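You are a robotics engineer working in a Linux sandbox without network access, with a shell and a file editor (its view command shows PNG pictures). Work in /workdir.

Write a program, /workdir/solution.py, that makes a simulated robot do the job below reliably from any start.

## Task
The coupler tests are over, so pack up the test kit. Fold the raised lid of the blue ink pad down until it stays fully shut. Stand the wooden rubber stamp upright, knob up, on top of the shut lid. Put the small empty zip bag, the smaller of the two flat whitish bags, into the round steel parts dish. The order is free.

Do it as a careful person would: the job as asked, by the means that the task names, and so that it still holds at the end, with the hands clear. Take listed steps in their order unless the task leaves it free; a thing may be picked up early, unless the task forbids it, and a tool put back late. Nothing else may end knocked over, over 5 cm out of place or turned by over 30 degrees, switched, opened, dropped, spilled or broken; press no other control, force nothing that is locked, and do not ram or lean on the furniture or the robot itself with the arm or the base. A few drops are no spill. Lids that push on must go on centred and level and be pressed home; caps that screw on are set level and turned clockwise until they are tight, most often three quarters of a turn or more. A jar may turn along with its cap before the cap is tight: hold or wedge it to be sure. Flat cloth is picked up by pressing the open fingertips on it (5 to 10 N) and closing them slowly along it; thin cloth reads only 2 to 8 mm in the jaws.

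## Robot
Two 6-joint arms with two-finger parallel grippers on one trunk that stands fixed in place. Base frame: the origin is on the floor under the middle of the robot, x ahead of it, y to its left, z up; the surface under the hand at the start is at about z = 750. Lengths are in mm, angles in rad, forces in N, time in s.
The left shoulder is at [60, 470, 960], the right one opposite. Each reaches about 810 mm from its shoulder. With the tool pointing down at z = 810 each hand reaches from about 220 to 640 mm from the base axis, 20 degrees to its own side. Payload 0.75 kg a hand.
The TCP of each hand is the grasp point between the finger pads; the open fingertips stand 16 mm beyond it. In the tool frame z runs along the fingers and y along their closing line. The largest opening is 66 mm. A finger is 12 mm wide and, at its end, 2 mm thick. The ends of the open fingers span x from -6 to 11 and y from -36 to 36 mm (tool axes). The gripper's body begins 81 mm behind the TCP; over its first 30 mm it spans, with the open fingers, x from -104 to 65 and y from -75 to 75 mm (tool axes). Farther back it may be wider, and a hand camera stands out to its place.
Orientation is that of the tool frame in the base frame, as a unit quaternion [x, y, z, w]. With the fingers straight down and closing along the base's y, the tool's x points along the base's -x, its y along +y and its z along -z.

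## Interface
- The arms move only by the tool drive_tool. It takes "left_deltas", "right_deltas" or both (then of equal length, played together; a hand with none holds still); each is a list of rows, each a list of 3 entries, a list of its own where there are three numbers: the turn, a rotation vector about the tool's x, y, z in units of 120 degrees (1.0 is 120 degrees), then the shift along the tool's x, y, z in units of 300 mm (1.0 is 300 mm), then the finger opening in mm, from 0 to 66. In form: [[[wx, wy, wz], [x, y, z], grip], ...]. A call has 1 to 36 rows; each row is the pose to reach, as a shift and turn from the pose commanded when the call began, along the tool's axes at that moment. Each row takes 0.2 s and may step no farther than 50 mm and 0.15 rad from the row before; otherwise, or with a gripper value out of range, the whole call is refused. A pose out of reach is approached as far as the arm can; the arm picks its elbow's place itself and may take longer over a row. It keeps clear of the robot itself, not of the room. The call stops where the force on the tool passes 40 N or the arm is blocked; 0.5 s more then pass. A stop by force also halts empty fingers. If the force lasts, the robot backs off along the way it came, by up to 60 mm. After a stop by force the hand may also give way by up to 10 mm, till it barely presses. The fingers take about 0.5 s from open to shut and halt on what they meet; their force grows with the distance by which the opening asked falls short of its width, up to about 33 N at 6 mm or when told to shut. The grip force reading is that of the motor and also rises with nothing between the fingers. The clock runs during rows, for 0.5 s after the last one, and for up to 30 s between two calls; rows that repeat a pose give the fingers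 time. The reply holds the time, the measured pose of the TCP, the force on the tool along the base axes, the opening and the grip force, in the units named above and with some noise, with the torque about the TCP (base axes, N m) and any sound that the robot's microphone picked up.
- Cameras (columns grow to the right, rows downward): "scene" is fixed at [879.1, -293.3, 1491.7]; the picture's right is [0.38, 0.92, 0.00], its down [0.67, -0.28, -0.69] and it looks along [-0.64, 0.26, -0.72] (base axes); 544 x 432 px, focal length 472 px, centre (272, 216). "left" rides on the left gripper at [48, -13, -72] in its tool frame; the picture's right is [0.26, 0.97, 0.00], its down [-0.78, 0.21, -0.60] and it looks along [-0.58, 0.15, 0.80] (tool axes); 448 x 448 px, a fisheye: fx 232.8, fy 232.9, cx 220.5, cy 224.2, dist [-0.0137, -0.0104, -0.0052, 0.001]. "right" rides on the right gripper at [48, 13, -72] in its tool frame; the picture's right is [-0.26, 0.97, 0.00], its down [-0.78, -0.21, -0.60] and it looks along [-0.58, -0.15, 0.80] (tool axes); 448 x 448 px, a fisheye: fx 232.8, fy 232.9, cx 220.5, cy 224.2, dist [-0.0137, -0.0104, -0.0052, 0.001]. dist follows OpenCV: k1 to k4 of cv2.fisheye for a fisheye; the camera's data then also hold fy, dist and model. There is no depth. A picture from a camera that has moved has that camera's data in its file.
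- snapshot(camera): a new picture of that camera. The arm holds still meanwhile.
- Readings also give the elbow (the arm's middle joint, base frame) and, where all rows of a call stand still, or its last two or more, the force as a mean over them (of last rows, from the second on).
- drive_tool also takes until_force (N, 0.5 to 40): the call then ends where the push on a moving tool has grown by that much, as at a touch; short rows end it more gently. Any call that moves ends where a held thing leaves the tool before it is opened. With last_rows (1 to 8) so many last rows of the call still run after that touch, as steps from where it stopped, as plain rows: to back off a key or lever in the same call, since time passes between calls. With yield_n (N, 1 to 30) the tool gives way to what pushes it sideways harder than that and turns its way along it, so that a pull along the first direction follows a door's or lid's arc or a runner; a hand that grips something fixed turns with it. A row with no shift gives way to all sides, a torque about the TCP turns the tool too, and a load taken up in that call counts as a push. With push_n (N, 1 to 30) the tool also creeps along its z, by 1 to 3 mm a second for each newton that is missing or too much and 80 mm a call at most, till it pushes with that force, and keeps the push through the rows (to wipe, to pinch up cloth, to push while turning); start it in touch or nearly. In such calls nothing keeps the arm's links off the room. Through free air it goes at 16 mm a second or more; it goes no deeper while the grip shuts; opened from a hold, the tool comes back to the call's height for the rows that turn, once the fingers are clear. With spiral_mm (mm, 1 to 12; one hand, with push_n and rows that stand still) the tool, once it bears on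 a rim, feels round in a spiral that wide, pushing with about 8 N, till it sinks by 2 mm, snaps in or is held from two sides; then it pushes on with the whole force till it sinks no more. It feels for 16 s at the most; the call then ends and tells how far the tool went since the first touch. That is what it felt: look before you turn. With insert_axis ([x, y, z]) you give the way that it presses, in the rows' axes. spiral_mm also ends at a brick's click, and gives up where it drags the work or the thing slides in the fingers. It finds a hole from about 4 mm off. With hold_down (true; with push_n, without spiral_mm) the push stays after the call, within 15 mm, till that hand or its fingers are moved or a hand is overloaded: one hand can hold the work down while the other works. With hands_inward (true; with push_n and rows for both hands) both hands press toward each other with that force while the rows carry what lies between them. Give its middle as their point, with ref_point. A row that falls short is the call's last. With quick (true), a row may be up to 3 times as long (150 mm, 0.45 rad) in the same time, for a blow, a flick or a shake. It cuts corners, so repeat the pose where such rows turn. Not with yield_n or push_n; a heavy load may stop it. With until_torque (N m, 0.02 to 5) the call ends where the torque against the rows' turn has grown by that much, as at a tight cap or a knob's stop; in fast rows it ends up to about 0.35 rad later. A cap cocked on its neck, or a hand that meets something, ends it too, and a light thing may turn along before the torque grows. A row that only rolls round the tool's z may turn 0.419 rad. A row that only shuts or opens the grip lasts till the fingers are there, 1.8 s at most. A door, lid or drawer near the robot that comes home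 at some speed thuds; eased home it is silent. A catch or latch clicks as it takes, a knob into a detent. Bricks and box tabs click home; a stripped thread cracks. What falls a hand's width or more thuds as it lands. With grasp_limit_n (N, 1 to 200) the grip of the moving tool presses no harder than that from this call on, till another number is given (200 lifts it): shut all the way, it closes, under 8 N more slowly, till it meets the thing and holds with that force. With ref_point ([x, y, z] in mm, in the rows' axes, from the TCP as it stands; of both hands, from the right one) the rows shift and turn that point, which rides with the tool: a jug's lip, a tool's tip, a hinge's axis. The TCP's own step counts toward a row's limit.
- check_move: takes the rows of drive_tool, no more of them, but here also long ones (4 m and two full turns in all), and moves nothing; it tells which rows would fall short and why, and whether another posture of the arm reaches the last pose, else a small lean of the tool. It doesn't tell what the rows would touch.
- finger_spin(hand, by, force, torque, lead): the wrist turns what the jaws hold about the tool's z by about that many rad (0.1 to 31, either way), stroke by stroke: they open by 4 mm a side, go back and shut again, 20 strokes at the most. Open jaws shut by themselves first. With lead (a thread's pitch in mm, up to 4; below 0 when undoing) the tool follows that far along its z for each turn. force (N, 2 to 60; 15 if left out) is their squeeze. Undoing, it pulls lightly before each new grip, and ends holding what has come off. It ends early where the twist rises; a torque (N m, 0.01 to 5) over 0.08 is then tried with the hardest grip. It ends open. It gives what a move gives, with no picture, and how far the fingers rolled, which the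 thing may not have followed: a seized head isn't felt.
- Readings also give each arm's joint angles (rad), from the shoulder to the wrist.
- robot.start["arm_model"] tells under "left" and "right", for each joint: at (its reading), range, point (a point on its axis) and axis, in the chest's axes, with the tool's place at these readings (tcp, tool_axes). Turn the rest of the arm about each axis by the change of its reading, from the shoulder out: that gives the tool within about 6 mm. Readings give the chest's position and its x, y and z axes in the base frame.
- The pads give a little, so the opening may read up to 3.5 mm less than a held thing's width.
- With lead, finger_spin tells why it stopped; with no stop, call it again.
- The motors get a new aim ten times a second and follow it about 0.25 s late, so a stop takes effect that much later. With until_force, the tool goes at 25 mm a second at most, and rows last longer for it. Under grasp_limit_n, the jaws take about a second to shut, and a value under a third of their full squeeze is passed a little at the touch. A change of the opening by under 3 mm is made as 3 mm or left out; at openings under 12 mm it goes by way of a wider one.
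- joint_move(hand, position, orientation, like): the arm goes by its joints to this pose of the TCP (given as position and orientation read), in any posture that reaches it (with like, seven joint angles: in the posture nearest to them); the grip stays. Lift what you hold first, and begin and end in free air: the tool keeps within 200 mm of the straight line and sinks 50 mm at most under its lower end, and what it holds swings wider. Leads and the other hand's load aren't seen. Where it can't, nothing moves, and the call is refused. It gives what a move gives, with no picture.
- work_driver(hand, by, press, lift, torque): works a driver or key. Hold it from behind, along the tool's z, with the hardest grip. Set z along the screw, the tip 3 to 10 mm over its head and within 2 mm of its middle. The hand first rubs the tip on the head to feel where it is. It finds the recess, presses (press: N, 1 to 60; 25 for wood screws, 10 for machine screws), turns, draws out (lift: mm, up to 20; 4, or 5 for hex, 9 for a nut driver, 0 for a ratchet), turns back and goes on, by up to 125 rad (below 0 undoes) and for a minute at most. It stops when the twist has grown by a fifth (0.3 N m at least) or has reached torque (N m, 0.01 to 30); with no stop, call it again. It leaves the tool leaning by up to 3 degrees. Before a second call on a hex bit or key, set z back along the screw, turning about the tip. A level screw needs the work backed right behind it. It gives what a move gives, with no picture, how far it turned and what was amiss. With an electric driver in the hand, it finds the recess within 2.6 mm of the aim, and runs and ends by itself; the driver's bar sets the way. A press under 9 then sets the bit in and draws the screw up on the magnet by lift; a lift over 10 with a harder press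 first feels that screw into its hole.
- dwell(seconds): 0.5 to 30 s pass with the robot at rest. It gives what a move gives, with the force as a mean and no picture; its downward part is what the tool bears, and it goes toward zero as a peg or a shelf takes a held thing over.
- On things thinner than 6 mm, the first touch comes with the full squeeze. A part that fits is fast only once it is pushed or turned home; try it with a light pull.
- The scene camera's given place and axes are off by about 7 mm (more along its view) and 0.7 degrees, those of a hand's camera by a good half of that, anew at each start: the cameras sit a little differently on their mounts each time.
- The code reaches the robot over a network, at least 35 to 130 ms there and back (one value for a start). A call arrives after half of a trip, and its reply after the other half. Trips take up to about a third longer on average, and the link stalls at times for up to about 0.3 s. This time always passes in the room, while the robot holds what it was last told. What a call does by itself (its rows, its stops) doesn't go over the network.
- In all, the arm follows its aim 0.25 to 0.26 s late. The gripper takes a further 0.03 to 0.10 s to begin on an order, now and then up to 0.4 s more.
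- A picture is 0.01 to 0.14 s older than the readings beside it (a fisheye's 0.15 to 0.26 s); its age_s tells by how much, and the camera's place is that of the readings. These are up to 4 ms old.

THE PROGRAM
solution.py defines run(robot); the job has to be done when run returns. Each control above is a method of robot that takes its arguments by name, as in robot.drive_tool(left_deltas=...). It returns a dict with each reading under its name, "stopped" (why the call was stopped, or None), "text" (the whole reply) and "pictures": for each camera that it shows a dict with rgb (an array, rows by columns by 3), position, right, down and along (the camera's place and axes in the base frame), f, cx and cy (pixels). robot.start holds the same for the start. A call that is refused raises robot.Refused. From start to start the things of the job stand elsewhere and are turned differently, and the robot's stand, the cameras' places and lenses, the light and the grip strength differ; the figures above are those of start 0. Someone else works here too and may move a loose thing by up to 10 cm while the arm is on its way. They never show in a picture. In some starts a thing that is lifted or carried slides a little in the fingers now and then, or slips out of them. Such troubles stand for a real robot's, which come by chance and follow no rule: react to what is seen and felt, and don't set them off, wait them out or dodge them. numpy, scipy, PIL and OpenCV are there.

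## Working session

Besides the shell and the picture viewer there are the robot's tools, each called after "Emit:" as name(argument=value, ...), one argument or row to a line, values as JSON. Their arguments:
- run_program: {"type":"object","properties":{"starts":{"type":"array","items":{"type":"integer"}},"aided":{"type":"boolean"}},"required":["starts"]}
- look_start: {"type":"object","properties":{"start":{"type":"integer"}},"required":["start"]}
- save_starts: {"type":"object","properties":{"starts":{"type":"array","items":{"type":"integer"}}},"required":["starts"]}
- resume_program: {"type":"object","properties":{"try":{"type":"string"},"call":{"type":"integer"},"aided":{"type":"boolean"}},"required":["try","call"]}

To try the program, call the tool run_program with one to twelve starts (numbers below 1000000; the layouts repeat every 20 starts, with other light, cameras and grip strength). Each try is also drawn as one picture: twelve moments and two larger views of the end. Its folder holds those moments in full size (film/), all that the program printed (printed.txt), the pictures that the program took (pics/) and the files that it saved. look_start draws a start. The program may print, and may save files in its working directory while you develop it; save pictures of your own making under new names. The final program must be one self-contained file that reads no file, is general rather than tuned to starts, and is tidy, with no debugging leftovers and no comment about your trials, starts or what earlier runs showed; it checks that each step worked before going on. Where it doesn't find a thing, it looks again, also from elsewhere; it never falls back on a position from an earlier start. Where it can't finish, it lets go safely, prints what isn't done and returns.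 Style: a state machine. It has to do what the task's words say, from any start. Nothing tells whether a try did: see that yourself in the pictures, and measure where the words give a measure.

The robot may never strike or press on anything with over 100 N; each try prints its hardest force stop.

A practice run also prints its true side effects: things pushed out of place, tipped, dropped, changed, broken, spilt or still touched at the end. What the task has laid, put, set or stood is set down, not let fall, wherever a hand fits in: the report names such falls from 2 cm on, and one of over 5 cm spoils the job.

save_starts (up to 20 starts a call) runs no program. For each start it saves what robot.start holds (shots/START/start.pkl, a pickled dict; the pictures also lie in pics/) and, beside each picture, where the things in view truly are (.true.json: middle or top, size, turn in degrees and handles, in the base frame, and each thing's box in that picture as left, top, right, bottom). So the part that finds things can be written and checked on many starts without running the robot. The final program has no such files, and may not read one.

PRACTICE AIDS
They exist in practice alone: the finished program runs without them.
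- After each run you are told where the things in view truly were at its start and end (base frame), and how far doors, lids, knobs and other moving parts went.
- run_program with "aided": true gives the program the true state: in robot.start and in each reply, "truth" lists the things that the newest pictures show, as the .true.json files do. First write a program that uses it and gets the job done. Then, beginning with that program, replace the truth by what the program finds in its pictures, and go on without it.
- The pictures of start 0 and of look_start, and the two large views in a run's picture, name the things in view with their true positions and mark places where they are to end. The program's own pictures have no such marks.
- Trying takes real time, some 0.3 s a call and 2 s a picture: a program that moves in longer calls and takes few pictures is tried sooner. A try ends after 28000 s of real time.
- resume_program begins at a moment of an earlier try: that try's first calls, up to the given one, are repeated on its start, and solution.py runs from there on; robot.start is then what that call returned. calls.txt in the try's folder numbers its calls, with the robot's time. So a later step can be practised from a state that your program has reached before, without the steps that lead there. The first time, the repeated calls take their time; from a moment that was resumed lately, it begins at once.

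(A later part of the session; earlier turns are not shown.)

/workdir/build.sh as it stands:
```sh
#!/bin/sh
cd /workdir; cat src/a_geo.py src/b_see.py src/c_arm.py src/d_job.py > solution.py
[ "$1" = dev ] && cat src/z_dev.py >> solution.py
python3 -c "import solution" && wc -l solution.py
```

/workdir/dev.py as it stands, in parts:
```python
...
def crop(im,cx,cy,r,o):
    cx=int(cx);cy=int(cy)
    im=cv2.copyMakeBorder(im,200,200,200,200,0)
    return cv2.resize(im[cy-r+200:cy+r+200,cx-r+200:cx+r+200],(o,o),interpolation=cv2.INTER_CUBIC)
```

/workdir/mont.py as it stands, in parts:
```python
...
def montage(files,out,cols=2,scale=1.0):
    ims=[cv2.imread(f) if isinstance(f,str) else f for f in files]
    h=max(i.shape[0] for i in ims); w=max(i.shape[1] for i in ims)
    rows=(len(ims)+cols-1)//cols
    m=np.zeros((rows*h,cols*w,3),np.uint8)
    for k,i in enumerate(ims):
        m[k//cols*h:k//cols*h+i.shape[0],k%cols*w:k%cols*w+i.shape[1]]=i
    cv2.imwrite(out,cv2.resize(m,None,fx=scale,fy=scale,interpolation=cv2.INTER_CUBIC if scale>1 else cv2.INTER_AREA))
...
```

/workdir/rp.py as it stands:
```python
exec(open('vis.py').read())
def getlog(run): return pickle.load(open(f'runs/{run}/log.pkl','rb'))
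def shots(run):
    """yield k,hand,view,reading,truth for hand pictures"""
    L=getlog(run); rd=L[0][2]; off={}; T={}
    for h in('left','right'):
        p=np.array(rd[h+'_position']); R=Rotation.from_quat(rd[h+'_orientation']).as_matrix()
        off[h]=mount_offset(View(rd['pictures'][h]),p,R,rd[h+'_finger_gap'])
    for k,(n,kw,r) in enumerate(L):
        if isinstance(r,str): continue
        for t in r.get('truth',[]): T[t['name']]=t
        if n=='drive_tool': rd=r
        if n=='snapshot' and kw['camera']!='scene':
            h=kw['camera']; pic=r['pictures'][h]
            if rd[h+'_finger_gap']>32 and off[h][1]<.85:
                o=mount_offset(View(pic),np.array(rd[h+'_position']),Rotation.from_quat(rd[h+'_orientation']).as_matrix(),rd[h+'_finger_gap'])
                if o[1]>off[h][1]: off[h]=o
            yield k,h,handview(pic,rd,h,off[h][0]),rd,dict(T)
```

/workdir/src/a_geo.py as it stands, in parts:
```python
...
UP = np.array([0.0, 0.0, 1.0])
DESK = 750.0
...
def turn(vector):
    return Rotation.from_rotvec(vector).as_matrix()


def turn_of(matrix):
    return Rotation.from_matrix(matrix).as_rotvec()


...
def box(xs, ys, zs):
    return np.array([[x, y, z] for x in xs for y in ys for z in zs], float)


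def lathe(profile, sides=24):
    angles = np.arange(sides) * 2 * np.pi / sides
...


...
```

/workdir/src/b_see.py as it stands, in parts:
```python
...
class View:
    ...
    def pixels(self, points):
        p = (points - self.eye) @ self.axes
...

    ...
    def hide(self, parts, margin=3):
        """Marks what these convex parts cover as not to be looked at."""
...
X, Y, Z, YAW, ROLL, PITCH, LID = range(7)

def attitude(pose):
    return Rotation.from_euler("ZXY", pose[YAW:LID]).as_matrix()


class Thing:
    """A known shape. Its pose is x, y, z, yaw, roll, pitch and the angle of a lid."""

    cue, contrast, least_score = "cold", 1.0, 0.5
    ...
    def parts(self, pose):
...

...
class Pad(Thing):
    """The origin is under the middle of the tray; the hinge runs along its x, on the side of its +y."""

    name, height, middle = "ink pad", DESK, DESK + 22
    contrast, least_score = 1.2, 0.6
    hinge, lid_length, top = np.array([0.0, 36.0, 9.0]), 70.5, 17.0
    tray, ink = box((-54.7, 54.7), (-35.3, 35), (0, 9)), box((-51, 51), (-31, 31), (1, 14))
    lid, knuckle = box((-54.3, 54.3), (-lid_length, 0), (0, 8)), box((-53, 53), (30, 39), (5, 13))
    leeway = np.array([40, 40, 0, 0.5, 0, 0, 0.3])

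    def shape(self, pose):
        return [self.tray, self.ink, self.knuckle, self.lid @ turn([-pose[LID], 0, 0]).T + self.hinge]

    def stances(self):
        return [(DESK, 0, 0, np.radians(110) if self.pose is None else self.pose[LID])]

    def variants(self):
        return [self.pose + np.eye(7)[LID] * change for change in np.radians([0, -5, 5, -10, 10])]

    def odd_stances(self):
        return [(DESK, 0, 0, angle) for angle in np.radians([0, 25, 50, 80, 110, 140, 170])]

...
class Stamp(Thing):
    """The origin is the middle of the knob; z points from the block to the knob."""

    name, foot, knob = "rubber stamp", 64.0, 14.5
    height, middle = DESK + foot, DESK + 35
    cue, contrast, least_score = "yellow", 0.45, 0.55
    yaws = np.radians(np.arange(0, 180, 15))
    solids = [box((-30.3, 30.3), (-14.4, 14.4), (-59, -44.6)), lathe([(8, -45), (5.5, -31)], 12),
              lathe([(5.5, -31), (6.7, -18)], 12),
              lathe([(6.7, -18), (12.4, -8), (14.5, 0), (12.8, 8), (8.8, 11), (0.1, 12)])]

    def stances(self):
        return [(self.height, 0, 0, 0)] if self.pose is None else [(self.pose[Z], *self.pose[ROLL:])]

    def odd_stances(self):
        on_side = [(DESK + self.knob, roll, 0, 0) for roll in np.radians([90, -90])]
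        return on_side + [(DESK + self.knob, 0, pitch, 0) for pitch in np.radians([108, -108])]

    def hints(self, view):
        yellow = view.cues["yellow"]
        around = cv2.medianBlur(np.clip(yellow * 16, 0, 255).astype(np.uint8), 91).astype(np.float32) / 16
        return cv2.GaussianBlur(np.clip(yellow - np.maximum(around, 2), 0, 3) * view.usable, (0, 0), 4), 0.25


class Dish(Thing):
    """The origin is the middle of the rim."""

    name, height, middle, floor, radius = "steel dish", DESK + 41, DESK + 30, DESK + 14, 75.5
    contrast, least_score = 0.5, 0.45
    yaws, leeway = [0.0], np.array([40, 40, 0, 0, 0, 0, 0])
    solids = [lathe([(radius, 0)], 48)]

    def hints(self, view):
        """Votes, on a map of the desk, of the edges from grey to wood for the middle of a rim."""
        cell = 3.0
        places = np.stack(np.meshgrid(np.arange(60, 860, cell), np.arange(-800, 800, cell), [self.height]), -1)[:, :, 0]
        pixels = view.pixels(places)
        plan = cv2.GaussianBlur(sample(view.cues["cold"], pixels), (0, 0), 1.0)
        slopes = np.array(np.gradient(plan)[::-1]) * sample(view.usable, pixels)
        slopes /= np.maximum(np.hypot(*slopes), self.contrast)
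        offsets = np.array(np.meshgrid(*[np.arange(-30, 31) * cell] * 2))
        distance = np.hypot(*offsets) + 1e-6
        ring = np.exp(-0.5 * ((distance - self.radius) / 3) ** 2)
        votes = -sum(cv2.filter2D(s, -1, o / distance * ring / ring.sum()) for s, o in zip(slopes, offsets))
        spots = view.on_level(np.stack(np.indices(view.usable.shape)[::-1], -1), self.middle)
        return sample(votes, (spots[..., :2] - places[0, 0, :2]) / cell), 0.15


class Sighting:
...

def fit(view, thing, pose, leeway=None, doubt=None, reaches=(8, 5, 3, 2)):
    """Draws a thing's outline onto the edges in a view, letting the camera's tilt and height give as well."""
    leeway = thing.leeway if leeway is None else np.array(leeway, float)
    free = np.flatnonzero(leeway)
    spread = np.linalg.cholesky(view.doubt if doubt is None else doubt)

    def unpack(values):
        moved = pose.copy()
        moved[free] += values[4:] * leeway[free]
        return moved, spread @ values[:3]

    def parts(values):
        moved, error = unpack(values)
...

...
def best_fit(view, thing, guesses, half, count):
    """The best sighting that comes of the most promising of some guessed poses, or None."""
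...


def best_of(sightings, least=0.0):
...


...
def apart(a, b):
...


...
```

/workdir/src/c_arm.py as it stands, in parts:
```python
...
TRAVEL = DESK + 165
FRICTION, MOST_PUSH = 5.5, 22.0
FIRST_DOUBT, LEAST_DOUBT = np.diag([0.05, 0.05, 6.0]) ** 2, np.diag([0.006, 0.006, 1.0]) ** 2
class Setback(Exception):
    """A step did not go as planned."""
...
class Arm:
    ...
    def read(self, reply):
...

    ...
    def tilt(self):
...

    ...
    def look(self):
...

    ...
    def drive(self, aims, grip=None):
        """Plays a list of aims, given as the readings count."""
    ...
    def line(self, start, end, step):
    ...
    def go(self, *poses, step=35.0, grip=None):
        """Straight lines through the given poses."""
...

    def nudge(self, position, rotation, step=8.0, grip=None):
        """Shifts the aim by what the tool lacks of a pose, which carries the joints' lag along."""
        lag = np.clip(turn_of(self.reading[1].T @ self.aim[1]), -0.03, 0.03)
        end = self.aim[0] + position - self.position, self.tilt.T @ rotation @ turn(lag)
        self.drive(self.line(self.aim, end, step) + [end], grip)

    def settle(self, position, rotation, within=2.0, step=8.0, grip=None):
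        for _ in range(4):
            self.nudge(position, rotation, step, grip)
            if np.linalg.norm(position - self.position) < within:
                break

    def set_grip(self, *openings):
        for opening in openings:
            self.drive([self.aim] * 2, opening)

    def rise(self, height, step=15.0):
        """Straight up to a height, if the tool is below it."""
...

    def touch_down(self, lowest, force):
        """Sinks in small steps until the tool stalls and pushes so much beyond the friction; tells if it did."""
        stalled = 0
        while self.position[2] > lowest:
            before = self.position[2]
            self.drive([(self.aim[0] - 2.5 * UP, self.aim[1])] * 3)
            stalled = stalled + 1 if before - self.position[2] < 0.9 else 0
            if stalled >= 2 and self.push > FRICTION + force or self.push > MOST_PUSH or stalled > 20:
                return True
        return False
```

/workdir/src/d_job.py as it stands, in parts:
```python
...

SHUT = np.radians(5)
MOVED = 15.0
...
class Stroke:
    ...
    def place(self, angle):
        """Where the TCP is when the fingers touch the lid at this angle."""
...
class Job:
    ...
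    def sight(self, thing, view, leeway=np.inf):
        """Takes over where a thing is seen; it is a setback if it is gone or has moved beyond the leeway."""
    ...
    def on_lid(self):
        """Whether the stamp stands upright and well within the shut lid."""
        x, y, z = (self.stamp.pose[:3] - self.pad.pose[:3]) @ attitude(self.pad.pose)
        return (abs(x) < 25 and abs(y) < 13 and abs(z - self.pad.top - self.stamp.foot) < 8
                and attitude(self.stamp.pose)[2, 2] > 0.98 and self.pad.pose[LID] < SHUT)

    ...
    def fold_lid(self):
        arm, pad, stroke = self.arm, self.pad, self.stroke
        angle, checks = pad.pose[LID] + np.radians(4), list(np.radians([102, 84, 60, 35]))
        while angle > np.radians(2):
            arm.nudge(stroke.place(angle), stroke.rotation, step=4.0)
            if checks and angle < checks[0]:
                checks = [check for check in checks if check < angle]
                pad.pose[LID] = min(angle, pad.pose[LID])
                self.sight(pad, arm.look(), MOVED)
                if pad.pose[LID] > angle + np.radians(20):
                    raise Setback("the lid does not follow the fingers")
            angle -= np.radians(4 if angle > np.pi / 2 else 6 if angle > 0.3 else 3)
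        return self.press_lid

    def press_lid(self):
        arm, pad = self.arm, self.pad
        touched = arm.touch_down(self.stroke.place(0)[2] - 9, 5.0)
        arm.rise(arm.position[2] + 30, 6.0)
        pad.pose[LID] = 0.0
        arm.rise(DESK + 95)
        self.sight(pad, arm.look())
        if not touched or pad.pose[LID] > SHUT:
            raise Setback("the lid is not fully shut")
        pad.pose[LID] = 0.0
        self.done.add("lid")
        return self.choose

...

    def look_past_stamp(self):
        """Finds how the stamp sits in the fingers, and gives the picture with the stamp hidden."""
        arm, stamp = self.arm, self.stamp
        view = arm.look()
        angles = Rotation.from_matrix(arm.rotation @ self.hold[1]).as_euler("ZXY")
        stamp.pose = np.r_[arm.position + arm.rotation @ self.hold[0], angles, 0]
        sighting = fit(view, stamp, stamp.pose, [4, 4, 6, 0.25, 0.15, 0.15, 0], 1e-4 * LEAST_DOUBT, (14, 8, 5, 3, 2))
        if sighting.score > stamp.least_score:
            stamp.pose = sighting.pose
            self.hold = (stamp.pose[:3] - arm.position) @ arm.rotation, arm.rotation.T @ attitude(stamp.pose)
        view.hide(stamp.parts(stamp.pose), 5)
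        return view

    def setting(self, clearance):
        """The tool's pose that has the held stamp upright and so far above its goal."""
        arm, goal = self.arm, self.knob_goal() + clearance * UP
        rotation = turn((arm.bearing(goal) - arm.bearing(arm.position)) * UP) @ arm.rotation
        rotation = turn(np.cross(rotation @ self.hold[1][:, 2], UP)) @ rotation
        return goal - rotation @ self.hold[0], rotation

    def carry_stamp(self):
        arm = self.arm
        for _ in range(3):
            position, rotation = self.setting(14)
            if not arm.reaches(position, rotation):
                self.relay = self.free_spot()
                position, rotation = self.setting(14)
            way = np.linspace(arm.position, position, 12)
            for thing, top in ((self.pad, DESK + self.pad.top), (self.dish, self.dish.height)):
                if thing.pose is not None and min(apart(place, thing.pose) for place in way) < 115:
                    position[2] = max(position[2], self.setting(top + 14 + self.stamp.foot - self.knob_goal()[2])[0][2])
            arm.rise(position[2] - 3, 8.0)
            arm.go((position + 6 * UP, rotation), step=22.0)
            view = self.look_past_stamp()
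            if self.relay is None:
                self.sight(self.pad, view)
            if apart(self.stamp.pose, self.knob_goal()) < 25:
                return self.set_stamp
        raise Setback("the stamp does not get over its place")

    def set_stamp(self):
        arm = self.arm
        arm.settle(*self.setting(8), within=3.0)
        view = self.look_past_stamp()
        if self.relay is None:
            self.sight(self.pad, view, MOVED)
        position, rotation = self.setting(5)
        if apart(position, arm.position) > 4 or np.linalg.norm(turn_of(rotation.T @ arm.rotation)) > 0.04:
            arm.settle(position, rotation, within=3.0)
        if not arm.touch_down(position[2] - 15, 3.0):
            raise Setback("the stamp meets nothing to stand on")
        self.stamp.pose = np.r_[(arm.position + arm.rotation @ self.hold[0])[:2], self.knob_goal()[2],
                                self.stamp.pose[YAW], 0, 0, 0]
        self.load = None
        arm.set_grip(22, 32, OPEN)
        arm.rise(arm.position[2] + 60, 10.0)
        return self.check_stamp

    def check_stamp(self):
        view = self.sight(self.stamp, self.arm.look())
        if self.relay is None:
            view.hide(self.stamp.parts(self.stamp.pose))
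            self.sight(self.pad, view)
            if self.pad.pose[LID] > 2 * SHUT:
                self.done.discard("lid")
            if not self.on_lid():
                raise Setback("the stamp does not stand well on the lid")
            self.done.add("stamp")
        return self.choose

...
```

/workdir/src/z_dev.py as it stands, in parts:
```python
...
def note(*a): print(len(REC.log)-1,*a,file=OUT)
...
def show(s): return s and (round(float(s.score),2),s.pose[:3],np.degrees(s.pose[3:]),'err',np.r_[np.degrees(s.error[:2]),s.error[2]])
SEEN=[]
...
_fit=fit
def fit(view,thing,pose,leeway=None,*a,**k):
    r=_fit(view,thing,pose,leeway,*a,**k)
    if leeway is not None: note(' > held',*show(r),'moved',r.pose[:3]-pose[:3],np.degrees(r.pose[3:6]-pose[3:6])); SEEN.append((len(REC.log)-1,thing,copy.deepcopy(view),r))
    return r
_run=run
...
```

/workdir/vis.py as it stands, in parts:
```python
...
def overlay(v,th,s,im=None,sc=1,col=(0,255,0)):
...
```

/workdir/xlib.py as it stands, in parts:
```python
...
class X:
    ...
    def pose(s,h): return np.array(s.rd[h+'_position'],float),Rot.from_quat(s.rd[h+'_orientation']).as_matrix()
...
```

```bash
cd /workdir && cat > t18.py <<'E'
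exec(open('rp.py').read())
from multiprocessing import Pool
D=[]
for run in('010_start0','010_start15'):
    n=0
    for k,h,v,rd,T in shots(run):
        t=T['rubber stamp']; p=np.array(rd[h+'_position'])
        if rd[h+'_finger_gap']<60 or apart(p,t['centre'])>45 or t['tilt']>0: continue
        st=Stamp(); z=t['foot_top_z'][0]+64; st.pose=np.r_[t['centre'][:2],z,np.radians(t['yaw']),0,0,0]
        s=best_fit(v,st,[st.pose],20.,1)
        if s and n<14: D.append((run,k,v,s,p[2]-z)); n+=1; print(run,k,round(p[2]-z),round(s.score,2))
def make(q):
    return [box((-q[0],q[0]),(-q[1],q[1]),(q[2],q[3])),lathe([(q[4],q[3]),(q[5],-31)],12),lathe([(q[5],-31),(q[6],-18)],12),
      lathe([(q[6],-18),(q[7],-9),(q[8],-2),(q[9],4),(q[10],9),(q[11],12)])]
def cost(q):
    st=Stamp(); st.solids=make(q); return np.mean([fit(v,st,s.pose,reaches=(5,3,2)).score for _,_,v,s,_ in D])
q=np.array([30.3,14.4,-59,-44.6,8,5.5,6.7,12,14,13.6,11.8,6.]); best=cost(q); print(best)
with Pool(2) as P:
  for step in(1,1,.5,.5):
    for i in range(len(q)):
        c=[q+np.eye(len(q))[i]*d*step*(2 if i in(2,11) else 1) for d in(-1,1)]; r=P.map(cost,c)
        if max(r)>best+.0005: best=max(r); q=c[int(np.argmax(r))]
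    print(step,round(best,3),q,flush=True)
st=Stamp(); st.solids=make(q); ims=[]
for run,k,v,s,d in D:
    if d<20:
        r=fit(v,st,s.pose); im=overlay(v,st,r,sc=2); c=v.pixels(r.pose[:3]-20*UP)*2; ims.append(crop(im,c[0],c[1],190,380)); print(k,round(r.score,2),r.error*[57,57,1])
montage(ims[:8],'/tmp/m.png',4,1)
E
time OMP_NUM_THREADS=1 python3 t18.py
```

```text
010_start0 44 110 0.8
010_start0 46 49 0.86
010_start0 48 -5 0.79
010_start0 73 55 0.94
010_start0 76 115 0.92
010_start0 78 47 0.95
010_start0 80 -10 0.87
010_start15 44 122 0.87
010_start15 46 54 0.95
010_start15 48 -6 0.77
010_start15 76 40 0.87
010_start15 114 98 0.9
010_start15 116 111 0.93
010_start15 118 57 0.9
010_start15 120 -5 0.68
010_start15 143 49 0.88
010_start15 146 115 0.92
010_start15 148 54 0.92
010_start15 150 -6 0.67
010_start15 177 44 0.92
010_start15 180 108 0.92
0.8238864780401501
1 0.86 [ 30.3  14.4 -57.  -45.6   8.    5.5   6.7  12.   14.   13.6  11.8   6. ]
1 0.864 [ 30.3  14.4 -55.  -45.6   8.    5.5   6.7  12.   14.   13.6  11.8   6. ]
0.5 0.866 [ 30.3  14.4 -55.  -45.6   8.    5.5   6.7  11.5  14.   13.1  11.8   6. ]
0.5 0.868 [ 30.3  14.4 -54.  -45.6   8.    5.5   6.7  11.5  14.   13.1  11.8   6. ]
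48 0.77 [ 2.3  1.6 -2.1]
80 0.87 [ 2.6  3.3 -0. ]
48 0.69 [ 0.5 -0.9 -1.8]
120 0.79 [ 0.5  0.5 -1.7]
150 0.81 [ 0.4  0.5 -1.7]
real	0m29.888s
user	0m54.715s
sys	0m0.401s
```

View /tmp/m.png

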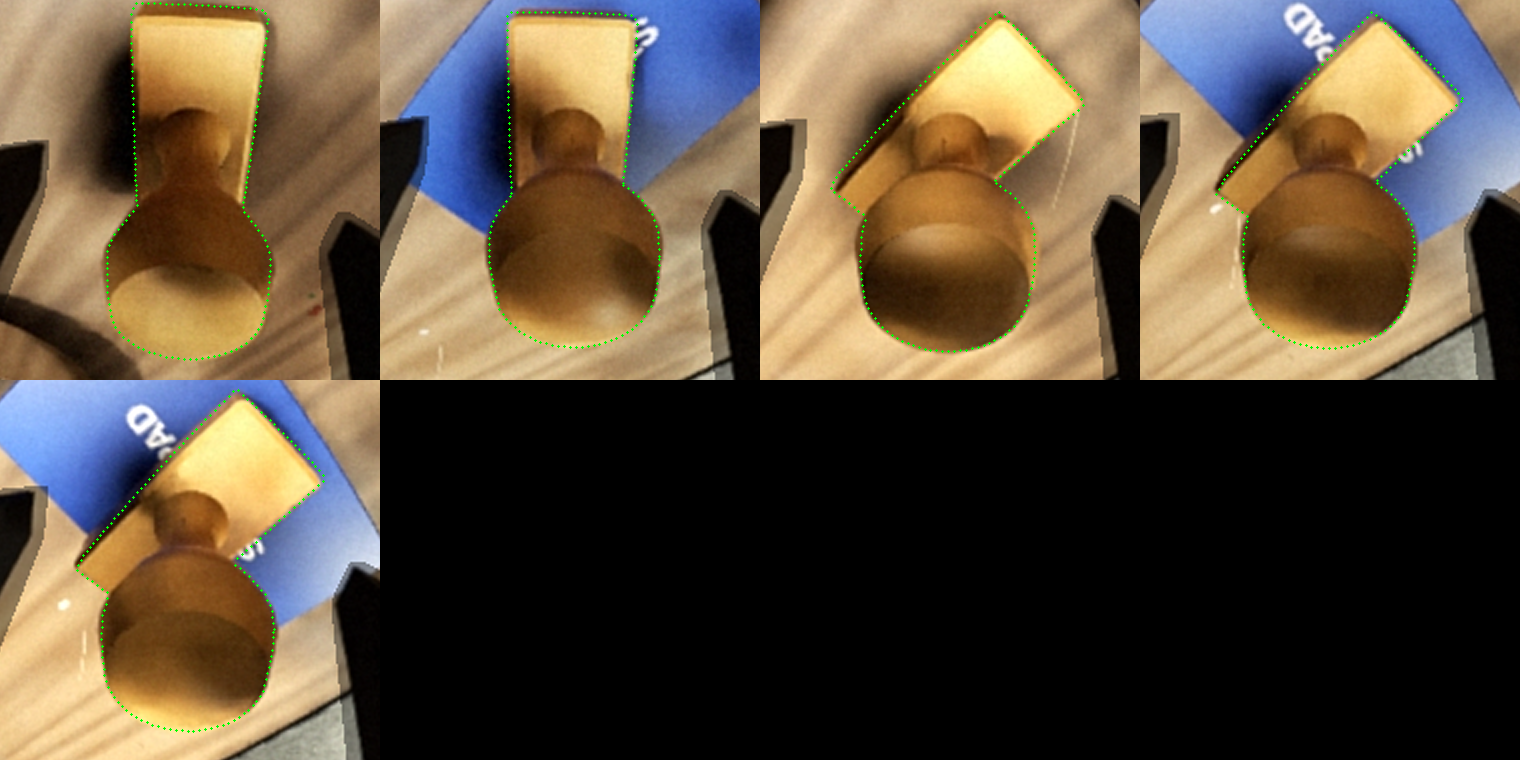

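```bash
cd /workdir && python3 - <<'E'
p='/workdir/src/b_see.py'; s=open(p).read()
s=s.replace('''box((-30.3, 30.3), (-14.4, 14.4), (-59, -44.6)), lathe([(8, -45), (5.5, -31)], 12),''','''box((-30.3, 30.3), (-14.4, 14.4), (-58, -45.3)), lathe([(8, -45), (5.5, -31)], 12),''')
s=s.replace('''lathe([(6.7, -18), (12.4, -8), (14.5, 0), (12.8, 8), (8.8, 11), (0.1, 12)])]''','''lathe([(6.7, -18), (11.8, -9), (14.1, -2), (13.5, 4), (11.8, 9), (6, 12)])]''')
open(p,'w').write(s)
E
cat > t19.py <<'E'
exec(open('rp.py').read())
ims=[]
for run in('010_start0','010_start15'):
    for k,h,v,rd,T in shots(run):
        t=T['rubber stamp']; p=np.array(rd[h+'_position']); R=Rotation.from_quat(rd[h+'_orientation']).as_matrix()
        if not 20<rd[h+'_finger_gap']<24: continue
        st=Stamp(); pose=np.r_[p+R@[2.5,0,-6],np.radians(t['yaw']),0,0,0]
        v.hide(st.parts(pose)[1:],4); st.solids=st.solids[:1]
        c=[]
        for a in(0,-.15,.15):
            q=pose.copy(); q[3:6]=Rotation.from_matrix(turn(a*R[:,1])@attitude(pose)).as_euler('ZXY')
            c.append(fit(v,st,q,[1.5,1.5,4,.25,.1,.1,0],1e-4*LEAST_DOUBT,(12,8,5,3,2)))
        s=best_of(c) or c[0]
        print(run,k,[round(x.score,2) for x in c],s.pose[:3]-pose[:3],np.degrees(s.pose[3:6]-pose[3:6]),'true tilt',t['tilt'],'lean',np.degrees(np.arccos(-R[2,2])).round(1))
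        ims.append(overlay(v,st,s)[40:320,90:370])
montage(ims[:15],'/tmp/m.png',5,1)
E
python3 t19.py
```

```text
010_start0 54 [0.83, 0.83, 0.6] [ 1.2 -0.6  0.7] [ 2.5 -2.1 -2.2] true tilt 3 lean 12.7
010_start0 56 [0.85, 0.85, 0.85] [ 1.2 -0.7 -0. ] [ 1.8 -3.6 -3.6] true tilt 5 lean 14.6
010_start0 89 [0.73, 0.72, 0.74] [-0.  -1.5  1.5] [ 1.1  1.7 -1.5] true tilt 1 lean 3.7
010_start0 91 [0.7, 0.71, 0.72] [-0.  -0.5  1.9] [ 1.   1.4 -5.3] true tilt 2 lean 6.7
010_start15 54 [0.69, 0.7, 0.7] [0.1 0.9 2.2] [-4.3 -0.1  3.5] true tilt 2 lean 1.0
010_start15 56 [0.69, 0.68, 0.49] [0.3 0.4 1.7] [-4.2 -0.1  4.4] true tilt 3 lean 0.8
010_start15 125 [0.74, 0.73, 0.53] [ 0.  -1.1  0.9] [-4.   0.2  0.4] true tilt 0 lean 1.0
010_start15 127 [0.68, 0.68, 0.46] [ 0.2 -0.9  0.4] [-4.4 -3.1  3.2] true tilt 4 lean 3.1
010_start15 157 [0.81, 0.81, 0.81] [-0.  -0.5 -0.6] [-3.9  0.4 -1.2] true tilt 1 lean 1.3
010_start15 159 [0.73, 0.71, 0.73] [ 0.1 -0.5 -0.4] [-3.7 -1.6  1.1] true tilt 2 lean 2.3
010_start15 189 [0.73, 0.72, 0.73] [ 0.2 -0.9 -1.4] [-3.9 -0.6 -0.4] true tilt 2 lean 1.3
010_start15 191 [0.71, 0.71, 0.49] [-0.  -1.  -1.3] [-3.9 -1.7  1.7] true tilt 2 lean 1.1
010_start15 219 [0.71, 0.72, 0.72] [0.1 1.3 0.6] [-4.4 -0.9  2.6] true tilt 1 lean 0.9
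010_start15 221 [0.7, 0.7, 0.56] [ 0.1 -0.4 -0. ] [-4.1 -1.6  1.8] true tilt 2 lean 0.7
010_start15 249 [0.69, 0.69, 0.7] [ 0.2 -1.2 -0.9] [-4.4 -0.6 -0.2] true tilt 1 lean 0.7
010_start15 251 [0.65, 0.65, 0.51] [ 0.1 -0.7 -1.6] [-3.8 -2.4  3. ] true tilt 4 lean 2.7
010_start15 282 [0.69, 0.68, 0.5] [ 0.1 -0.9  0. ] [-4.1 -1.5  1.1] true tilt 1 lean 0.6
010_start15 284 [0.6, 0.59, 0.41] [ 0.2 -0.8  0.1] [-3.3 -3.5  4.2] true tilt 4 lean 2.8
```

View /tmp/m.png

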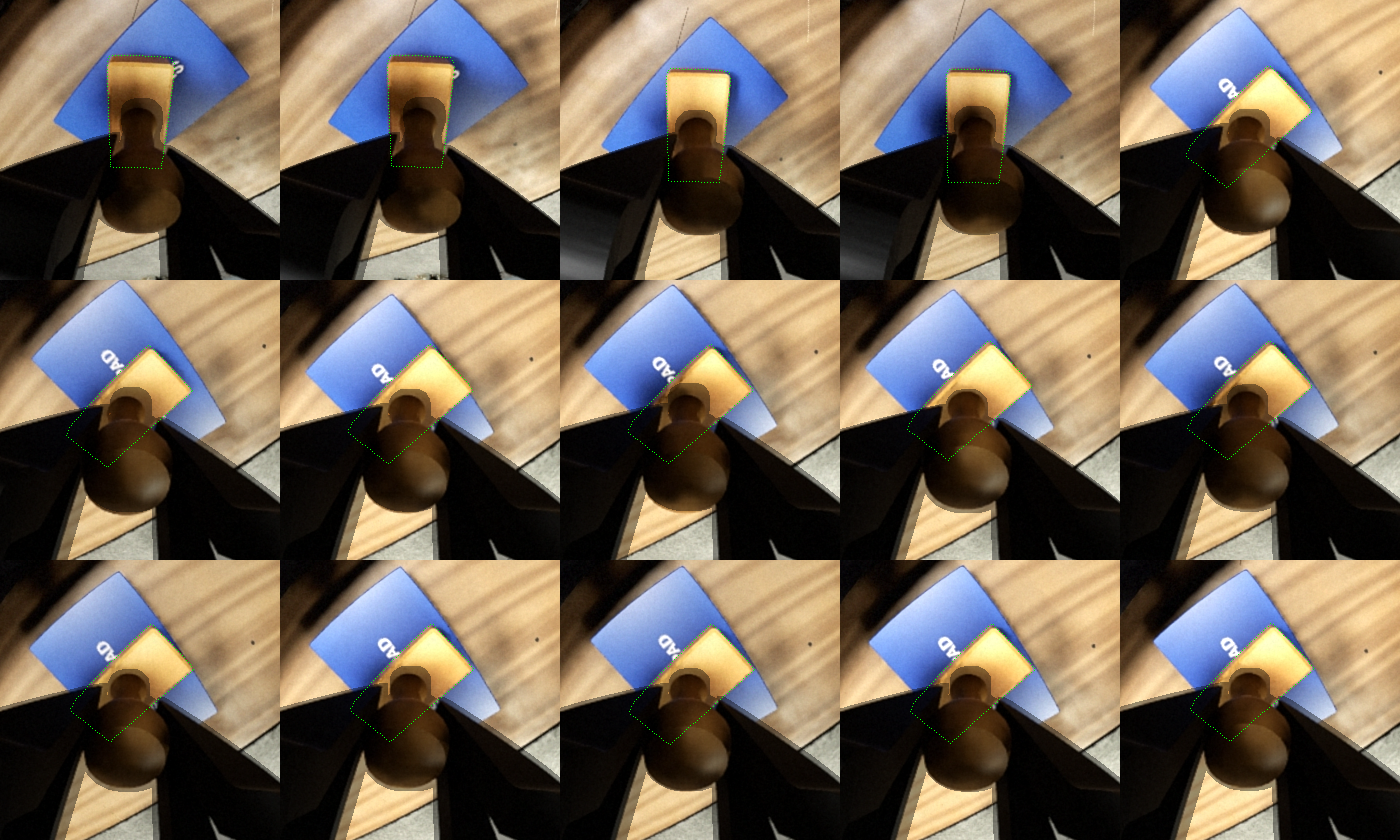

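```bash
cd /workdir && cat > ed.py <<'E'
def edit(f,*pairs):
    p='/workdir/src/'+f; s=open(p).read()
    for a,b in zip(pairs[::2],pairs[1::2]):
        assert s.count(a)==1,(s.count(a),a)
        s=s.replace(a,b)
    open(p,'w').write(s)
def between(f,a,b,new):
    p='/workdir/src/'+f; s=open(p).read(); i=s.index(a); j=s.index(b,i) if b else len(s)
    open(p,'w').write(s[:i]+new+s[j:])
E
python3 - <<'E'
from ed import *
edit('b_see.py','70.5, 17.0','70.5, 18.0',
'''    leeway = np.array([40, 40, 0, 0.5, 0, 0, 0.3])

''','''    shut = False

    @property
    def leeway(self):
        return np.array([40, 40, 0, 0.5, 0, 0, 0 if self.shut else 0.3])

''',
'''        return [self.pose + np.eye(7)[LID] * change for change in np.radians([0, -5, 5, -10, 10])]''',
'''        return [self.pose + np.eye(7)[LID] * change for change in np.radians([0] if self.shut else [0, -5, 5, -10, 10])]''',
'''        return [(DESK, 0, 0, angle) for angle in np.radians([0, 25, 50, 80, 110, 140, 170])]''',
'''        return [(DESK, 0, 0, angle) for angle in np.radians([] if self.shut else [0, 25, 50, 80, 110, 140, 170])]''',
'''class Dish(Thing):''','''class Block(Stamp):
    """The part of a held stamp that shows clearly below the fingers."""

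    solids = Stamp.solids[:1]
    leeway = np.array([1.5, 1.5, 4, 0.25, 0.1, 0.1, 0])


class Dish(Thing):''',
'''def fit(view, thing, pose, leeway=None, doubt=None, reaches=(8, 5, 3, 2)):''','''def fit(view, thing, pose, doubt=None, reaches=(8, 5, 3, 2)):''',
'''    leeway = thing.leeway if leeway is None else np.array(leeway, float)
    free = np.flatnonzero(leeway)
''','''    free = np.flatnonzero(thing.leeway)
''','values[4:] * leeway[free]','values[4:] * thing.leeway[free]',
'''def attitude(pose):
    return Rotation.from_euler("ZXY", pose[YAW:LID]).as_matrix()
''','''def attitude(pose):
    return Rotation.from_euler("ZXY", pose[YAW:LID]).as_matrix()


def pose_of(position, rotation):
    return np.r_[position, Rotation.from_matrix(rotation).as_euler("ZXY"), 0]
''')
between('c_arm.py','    def nudge(','    def settle(','''    def nudge(self, position, rotation, step=8.0, grip=None):
        """Aims beyond a pose by the joints' present lag, unless that lag is from going the other way."""
        lag, twist = self.aim[0] - self.reading[0], turn_of(self.reading[1].T @ self.aim[1])
        climb = position[2] - self.position[2]
        if abs(climb) > 2.5 and climb * lag[2] < 0:
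            lag, twist = np.zeros((2, 3))
        end = position - self.error[2] * UP + lag, self.tilt.T @ rotation @ turn(np.clip(twist, -0.03, 0.03))
        self.drive(self.line(self.aim, end, step) + [end], grip)

''')
between('c_arm.py','    def touch_down(',None,'''    def touch_down(self, lowest, force):
        """Sinks in small steps until the tool stalls and pushes so much beyond the friction; tells if it did."""
        limit, stalled = np.clip(self.push, *FRICTION) + force, 0
        while self.position[2] > lowest:
            before = self.position[2]
            self.drive([(self.aim[0] - 2.0 * UP, self.aim[1])] * 3)
            stalled = stalled + 1 if before - self.position[2] < 0.9 else 0
            if self.push > limit + (0 if stalled else 2.5) or stalled > 25:
                return True
        return False
''')
edit('c_arm.py','FRICTION, MOST_PUSH = 5.5, 22.0','FRICTION = 5.5, 8.0','self.drive([self.aim] * 2, opening)','self.drive([self.aim] * 3, opening)')
between('d_job.py','    def look_past_stamp(','    def setting(','''    def look_past_stamp(self):
        """Finds how the stamp sits in the fingers, and gives the picture with the stamp hidden."""
        arm, stamp, block = self.arm, self.stamp, Block()
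        view = arm.look()
        knob, rotation = arm.position + arm.rotation @ self.hold[0], arm.rotation @ self.hold[1]
        stamp.pose = pose_of(knob, rotation)
        view.hide(stamp.parts(stamp.pose)[1:], 4)
        guesses = [pose_of(knob, turn(swing * arm.rotation[:, 1]) @ rotation) for swing in (0, -0.15, 0.15, -0.3, 0.3)]
        sighting = best_of([fit(view, block, guess, 1e-4 * LEAST_DOUBT, (12, 8, 5, 3, 2)) for guess in guesses], 0.5)
        if sighting:
            stamp.pose = sighting.pose
            self.hold = (stamp.pose[:3] - arm.position) @ arm.rotation, arm.rotation.T @ attitude(stamp.pose)
        view.hide(stamp.parts(stamp.pose), 5)
        return view

''')
edit('d_job.py','SHUT = np.radians(5)','SHUT = np.radians(7)',
'''        return (abs(x) < 25 and abs(y) < 13 and abs(z - self.pad.top - self.stamp.foot) < 8
                and attitude(self.stamp.pose)[2, 2] > 0.98 and self.pad.pose[LID] < SHUT)''',
'''        upright = attitude(self.stamp.pose)[2, 2] > 0.98
        return upright and abs(x) < 27 and abs(y) < 17 and abs(z - self.pad.top - self.stamp.foot) < 8''',
'''                pad.pose[LID] = min(angle, pad.pose[LID])
''','''                pad.pose = np.r_[pad.pose[:LID], min(angle, pad.pose[LID])]
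''',
'''        touched = arm.touch_down(self.stroke.place(0)[2] - 9, 5.0)
        arm.rise(arm.position[2] + 30, 6.0)
        pad.pose[LID] = 0.0
        arm.rise(DESK + 95)
        self.sight(pad, arm.look())
        if not touched or pad.pose[LID] > SHUT:
            raise Setback("the lid is not fully shut")
        pad.pose[LID] = 0.0
''','''        height = self.stroke.place(0)[2]
        pressed = arm.touch_down(height - 9, 5.0) and arm.position[2] < height + 6
        pad.pose = np.r_[pad.pose[:LID], 0]
        arm.rise(height + 55, 7.0)
        self.sight(pad, arm.look())
        if not pressed or pad.pose[LID] > SHUT:
            raise Setback("the lid is not fully shut")
        pad.pose, pad.shut = np.r_[pad.pose[:LID], 0], True
''',
'''            if self.pad.pose[LID] > 2 * SHUT:
                self.done.discard("lid")
''','',
'''        arm.settle(*self.setting(8), within=3.0)
        view = self.look_past_stamp()
        if self.relay is None:
            self.sight(self.pad, view, MOVED)
        position, rotation = self.setting(5)
        if apart(position, arm.position) > 4 or np.linalg.norm(turn_of(rotation.T @ arm.rotation)) > 0.04:
            arm.settle(position, rotation, within=3.0)
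''','''        arm.settle(*self.setting(9), within=3.0)
        view = self.look_past_stamp()
        if self.relay is None:
            self.sight(self.pad, view, MOVED)
        position, rotation = self.setting(4)
        arm.nudge(position, rotation, 4.0)
''',
'''            arm.go((position + 6 * UP, rotation), step=22.0)
''','''            arm.go((position + 12 * UP, rotation), step=22.0)
''')
edit('z_dev.py','''def fit(view,thing,pose,leeway=None,*a,**k):
    r=_fit(view,thing,pose,leeway,*a,**k)
    if leeway is not None: note(' > held',*show(r),'moved',r.pose[:3]-pose[:3],np.degrees(r.pose[3:6]-pose[3:6])); SEEN.append((len(REC.log)-1,thing,copy.deepcopy(view),r))
    return r''','''def fit(view,thing,pose,*a,**k):
    r=_fit(view,thing,pose,*a,**k)
    if isinstance(thing,Block) and not (SEEN and isinstance(SEEN[-1][1],Block) and SEEN[-1][0]==len(REC.log)-1): note(' > held',*show(r)[:3],'moved',r.pose[:3]-pose[:3],np.degrees(r.pose[3:6]-pose[3:6])); SEEN.append((len(REC.log)-1,thing,copy.deepcopy(view),r))
    return r''')
E
./build.sh dev
```

```text
1317 solution.py
```

Emit:
run_program(
  starts=[1,5,9,13],
  aided=true,
)

```text
start 1: the program ran to its end; ended at 174 s after 119 calls; force stops 0; side effects: none; picture: runs/011_start1/film.png
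truly, at the start (base frame, mm): ink pad lid middle [290.0, -45.0, 790.0], turned to 110.5 degrees (shut 0.0, open 178.0); rubber stamp middle [382.0, -148.0, 788.0], turned 171.0 degrees; ink pad middle [286.0, 10.0, 757.0], turned -176.0 degrees; zip bag middle [663.0, -152.0, 754.0], its own corners [[636.0, -129.0, 753.0], [644.0, -181.0, 754.0], [689.0, -174.0, 754.0], [682.0, -123.0, 753.0]], 100% lying open; dish top [401.0, -377.0, 764.0], turned 56.0 degrees; sprue offcut middle [415.0, -377.0, 765.0], turned 91.0 degrees; steel parts dish middle [401.0, -377.0, 771.0], turned 56.0 degrees; sprue offcut middle [385.0, -379.0, 765.0], turned 76.0 degrees; leaflet bag middle [630.0, -320.0, 753.0], its own corners [[590.0, -279.0, 753.0], [586.0, -356.0, 753.0], [669.0, -362.0, 753.0], [674.0, -284.0, 753.0]], 100% lying open; black height gauge middle [579.0, -89.0, 763.0], turned -154.0 degrees; studded height gauge middle [616.0, -66.0, 759.0], turned -82.0 degrees; scratched height gauge middle [595.0, -31.0, 759.0], turned 180.0 degrees; model shunter middle [560.0, -585.0, 794.0], turned -90.0 degrees; keyboard back arrow key middle [769.0, -299.0, 773.0], slid to -0.0 (shut 0.0, open 4.0); keyboard down arrow key middle [767.0, -318.0, 773.0], slid to -0.0 (shut 0.0, open 4.0); keyboard forward arrow key middle [765.0, -337.0, 773.0], slid to -0.0 (shut 0.0, open 4.0)
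truly, at the end (base frame, mm): ink pad lid middle [283.0, 16.0, 766.0], turned to -0.0 degrees (shut 0.0, open 178.0); rubber stamp middle [279.0, 19.0, 806.0], turned -167.0 degrees; ink pad middle [283.0, 16.0, 757.0], turned -176.0 degrees; zip bag middle [388.0, -380.0, 770.0], its own corners [[380.0, -355.0, 765.0], [364.0, -399.0, 766.0], [405.0, -396.0, 764.0], [411.0, -366.0, 771.0]], 66% lying open; dish top [401.0, -377.0, 764.0], turned 56.0 degrees; steel parts dish middle [401.0, -377.0, 771.0], turned 56.0 degrees; model shunter middle [560.0, -585.0, 794.0], turned -90.0 degrees; tweezers middle [553.0, 184.0, 757.0], turned -58.0 degrees
truly, parts that move: ink pad lid turns from 0 (shut) to 178 (open) degrees: 110.5 at the start, -0 to 110.5 on the way, -0 at the end; keyboard back arrow key slides from 0 (shut) to 4 (open) mm: -0 at the start, -0 to -0 on the way, -0 at the end; keyboard down arrow key slides from 0 (shut) to 4 (open) mm: -0 at the start, -0 to -0 on the way, -0 at the end; keyboard forward arrow key slides from 0 (shut) to 4 (open) mm: -0 at the start, -0 to -0 on the way, -0 at the end; tweezers leg turns from 0 (shut) to 5 (open) degrees: -0 at the start, -0 to -0 on the way, -0 at the end; keyboard second alt key slides from 0 (shut) to 4 (open) mm: -0 at the start, -0 to -0 on the way, -0 at the end; keyboard fn key slides from 0 (shut) to 4 (open) mm: -0 at the start, -0 to -0 on the way, -0 at the end; keyboard menu key slides from 0 (shut) to 4 (open) mm: -0 at the start, -0 to -0 on the way, -0 at the end
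Done.

start 5: the program ran to its end; ended at 275 s after 181 calls; force stops 0; side effects: none; picture: runs/011_start5/film.png
truly, at the start (base frame, mm): ink pad lid middle [286.0, 18.0, 790.0], turned to 110.5 degrees (shut 0.0, open 178.0); rubber stamp middle [332.0, -5.0, 788.0], turned 164.0 degrees; ink pad middle [277.0, 73.0, 757.0], turned -171.0 degrees; zip bag middle [663.0, -152.0, 754.0], its own corners [[636.0, -129.0, 753.0], [644.0, -181.0, 754.0], [689.0, -174.0, 754.0], [682.0, -123.0, 753.0]], 100% lying open; dish top [336.0, -299.0, 764.0], turned 138.0 degrees; sprue offcut middle [338.0, -285.0, 765.0], turned 173.0 degrees; steel parts dish middle [336.0, -299.0, 771.0], turned 138.0 degrees; sprue offcut middle [335.0, -315.0, 765.0], turned 158.0 degrees; tweezers middle [553.0, 184.0, 757.0], turned -58.0 degrees; tweezers leg middle [555.0, 189.0, 757.0], turned to -0.0 degrees (shut 0.0, open 5.0); black height gauge middle [579.0, -89.0, 763.0], turned -154.0 degrees; scratched height gauge middle [595.0, -31.0, 759.0], turned 180.0 degrees; leaflet bag middle [630.0, -320.0, 753.0], its own corners [[590.0, -279.0, 753.0], [586.0, -356.0, 753.0], [669.0, -362.0, 753.0], [674.0, -284.0, 753.0]], 100% lying open; studded height gauge middle [616.0, -66.0, 759.0], turned -82.0 degrees; grey height gauge middle [636.0, -24.0, 760.0], turned -53.0 degrees; brown height gauge middle [670.0, -21.0, 761.0], turned 0.0 degrees
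truly, at the end (base frame, mm): ink pad lid middle [275.0, 77.0, 766.0], turned to -0.0 degrees (shut 0.0, open 178.0); rubber stamp middle [268.0, 76.0, 806.0], turned 163.0 degrees; ink pad middle [275.0, 77.0, 757.0], turned -170.0 degrees; zip bag middle [324.0, -301.0, 770.0], its own corners [[302.0, -291.0, 764.0], [307.0, -322.0, 768.0], [340.0, -319.0, 768.0], [337.0, -275.0, 771.0]], 61% lying open; dish top [336.0, -299.0, 764.0], turned 138.0 degrees; steel parts dish middle [336.0, -299.0, 771.0], turned 138.0 degrees; model shunter middle [560.0, -585.0, 794.0], turned -90.0 degrees; tweezers middle [553.0, 184.0, 757.0], turned -58.0 degrees
truly, parts that move: ink pad lid turns from 0 (shut) to 178 (open) degrees: 110.5 at the start, -0 to 110.5 on the way, -0 at the end; tweezers leg turns from 0 (shut) to 5 (open) degrees: -0 at the start, -0 to -0 on the way, -0 at the end; keyboard second alt key slides from 0 (shut) to 4 (open) mm: -0 at the start, -0 to -0 on the way, -0 at the end; model shunter axle turns from 0 (shut) to 360 (open) degrees: 0 at the start, 0 to 0 on the way, 0 at the end; model shunter axle turns from 0 (shut) to 360 (open) degrees: 0 at the start, 0 to 0 on the way, 0 at the end; model shunter axle turns from 0 (shut) to 360 (open) degrees: 0 at the start, 0 to 0 on the way, 0 at the end
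check_stamp: the ink pad is not in sight
reach_stamp: the rubber stamp is not in sight
reach_stamp: the rubber stamp is not in sight
reach_stamp: the rubber stamp is not in sight
reach_stamp: the rubber stamp is not in sight
reach_stamp: the rubber stamp is not in sight
check_stamp: the ink pad is not in sight
Not done: the stamp does not stand on the shut lid

start 9: the program ran to its end; ended at 164 s after 108 calls; force stops 0; side effects: none; picture: runs/011_start9/film.png
truly, at the start (base frame, mm): ink pad lid middle [257.0, -166.0, 790.0], turned to 110.5 degrees (shut 0.0, open 178.0); rubber stamp middle [334.0, -5.0, 788.0], turned -75.0 degrees; ink pad middle [247.0, -112.0, 757.0], turned -170.0 degrees; zip bag middle [613.0, -202.0, 754.0], its own corners [[586.0, -179.0, 753.0], [594.0, -231.0, 754.0], [639.0, -224.0, 754.0], [632.0, -172.0, 753.0]], 100% lying open; dish top [271.0, -295.0, 764.0], turned -87.0 degrees; sprue offcut middle [259.0, -304.0, 765.0], turned -52.0 degrees; steel parts dish middle [271.0, -295.0, 771.0], turned -87.0 degrees; sprue offcut middle [283.0, -284.0, 765.0], turned -67.0 degrees; leaflet bag middle [580.0, -370.0, 753.0], its own corners [[541.0, -328.0, 753.0], [536.0, -406.0, 753.0], [619.0, -412.0, 753.0], [624.0, -334.0, 753.0]], 100% lying open; model shunter middle [510.0, -635.0, 794.0], turned -90.0 degrees; tweezers middle [503.0, 134.0, 757.0], turned -58.0 degrees; tweezers leg middle [505.0, 139.0, 757.0], turned to -0.0 degrees (shut 0.0, open 5.0); scratched height gauge middle [545.0, -81.0, 759.0], turned 180.0 degrees; whisker coupler middle [565.0, -59.0, 760.0], turned 95.0 degrees; black height gauge middle [529.0, -138.0, 763.0], turned -154.0 degrees; coupler box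 middle [583.0, -46.0, 754.0], turned -132.0 degrees
truly, at the end (base frame, mm): ink pad lid middle [246.0, -111.0, 766.0], turned to -0.0 degrees (shut 0.0, open 178.0); rubber stamp middle [247.0, -110.0, 806.0], turned -71.0 degrees; ink pad middle [246.0, -111.0, 757.0], turned -170.0 degrees; zip bag middle [261.0, -296.0, 770.0], its own corners [[244.0, -280.0, 764.0], [249.0, -323.0, 769.0], [285.0, -302.0, 764.0], [274.0, -272.0, 766.0]], 64% lying open; dish top [271.0, -295.0, 764.0], turned -87.0 degrees; sprue offcut middle [260.0, -304.0, 765.0], turned -51.0 degrees; steel parts dish middle [271.0, -295.0, 771.0], turned -87.0 degrees; sprue offcut middle [283.0, -284.0, 765.0], turned -67.0 degrees; model shunter middle [510.0, -635.0, 794.0], turned -90.0 degrees; small screwdriver middle [540.0, 455.0, 754.0], turned 28.0 degrees; leaflet bag middle [580.0, -370.0, 753.0], its own corners [[541.0, -328.0, 753.0], [536.0, -406.0, 753.0], [619.0, -412.0, 753.0], [624.0, -334.0, 753.0]], 100% lying open; test card middle [300.0, 800.0, 750.0], turned -84.0 degrees; speed knob middle [621.0, -662.0, 818.0], turned to 0.0 degrees (shut 0.0, open 270.0); cross screwdriver middle [620.0, 310.0, 765.0], turned -4.0 degrees; art brush middle [630.0, 380.0, 755.0], turned 7.0 degrees
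truly, parts that move: ink pad lid turns from 0 (shut) to 178 (open) degrees: 110.5 at the start, -0 to 110.5 on the way, -0 at the end; tweezers leg turns from 0 (shut) to 5 (open) degrees: -0 at the start, -0 to -0 on the way, -0 at the end; speed knob turns from 0 (shut) to 270 (open) degrees: 0 at the start, 0 to 0 on the way, 0 at the end; keyboard second alt key slides from 0 (shut) to 4 (open) mm: -0 at the start, -0 to -0 on the way, -0 at the end; keyboard fn key slides from 0 (shut) to 4 (open) mm: -0 at the start, -0 to -0 on the way, -0 at the end
Done.

start 13: the program ran to its end; ended at 183 s after 118 calls; force stops 0; side effects: none; picture: runs/011_start13/film.png
truly, at the start (base frame, mm): ink pad lid middle [319.0, 158.0, 790.0], turned to 110.5 degrees (shut 0.0, open 178.0); rubber stamp middle [397.0, -80.0, 788.0], turned 149.0 degrees; ink pad middle [294.0, 109.0, 757.0], turned -27.0 degrees; zip bag middle [663.0, -152.0, 754.0], its own corners [[636.0, -129.0, 753.0], [644.0, -181.0, 754.0], [689.0, -174.0, 754.0], [682.0, -123.0, 753.0]], 100% lying open; dish top [369.0, -242.0, 764.0], turned -117.0 degrees; sprue offcut middle [355.0, -244.0, 765.0], turned -82.0 degrees; steel parts dish middle [369.0, -242.0, 771.0], turned -117.0 degrees; sprue offcut middle [384.0, -239.0, 765.0], turned -97.0 degrees; tweezers middle [553.0, 184.0, 757.0], turned -58.0 degrees; tweezers leg middle [555.0, 189.0, 757.0], turned to -0.0 degrees (shut 0.0, open 5.0); black height gauge middle [579.0, -89.0, 763.0], turned -154.0 degrees; scratched height gauge middle [595.0, -31.0, 759.0], turned 180.0 degrees; studded height gauge middle [616.0, -66.0, 759.0], turned -82.0 degrees; grey height gauge middle [636.0, -24.0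, 760.0], turned -53.0 degrees
truly, at the end (base frame, mm): ink pad lid middle [294.0, 108.0, 766.0], turned to -0.0 degrees (shut 0.0, open 178.0); rubber stamp middle [298.0, 112.0, 806.0], turned 171.0 degrees; ink pad middle [294.0, 108.0, 757.0], turned -27.0 degrees; zip bag middle [359.0, -249.0, 770.0], its own corners [[335.0, -237.0, 765.0], [349.0, -276.0, 770.0], [378.0, -259.0, 764.0], [370.0, -221.0, 773.0]], 64% lying open; dish top [369.0, -242.0, 764.0], turned -117.0 degrees; steel parts dish middle [369.0, -242.0, 771.0], turned -117.0 degrees; model shunter middle [560.0, -585.0, 794.0], turned -90.0 degrees; small screwdriver middle [590.0, 505.0, 754.0], turned 28.0 degrees; tweezers middle [553.0, 184.0, 757.0], turned -58.0 degrees
truly, parts that move: ink pad lid turns from 0 (shut) to 178 (open) degrees: 110.5 at the start, -0 to 110.5 on the way, -0 at the end; tweezers leg turns from 0 (shut) to 5 (open) degrees: -0 at the start, -0 to -0 on the way, -0 at the end; model shunter axle turns from 0 (shut) to 360 (open) degrees: 0 at the start, 0 to 0 on the way, 0 at the end; model shunter axle turns from 0 (shut) to 360 (open) degrees: 0 at the start, 0 to 0 on the way, 0 at the end; model shunter axle turns from 0 (shut) to 360 (open) degrees: 0 at the start, 0 to 0 on the way, 0 at the end
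Done.
```

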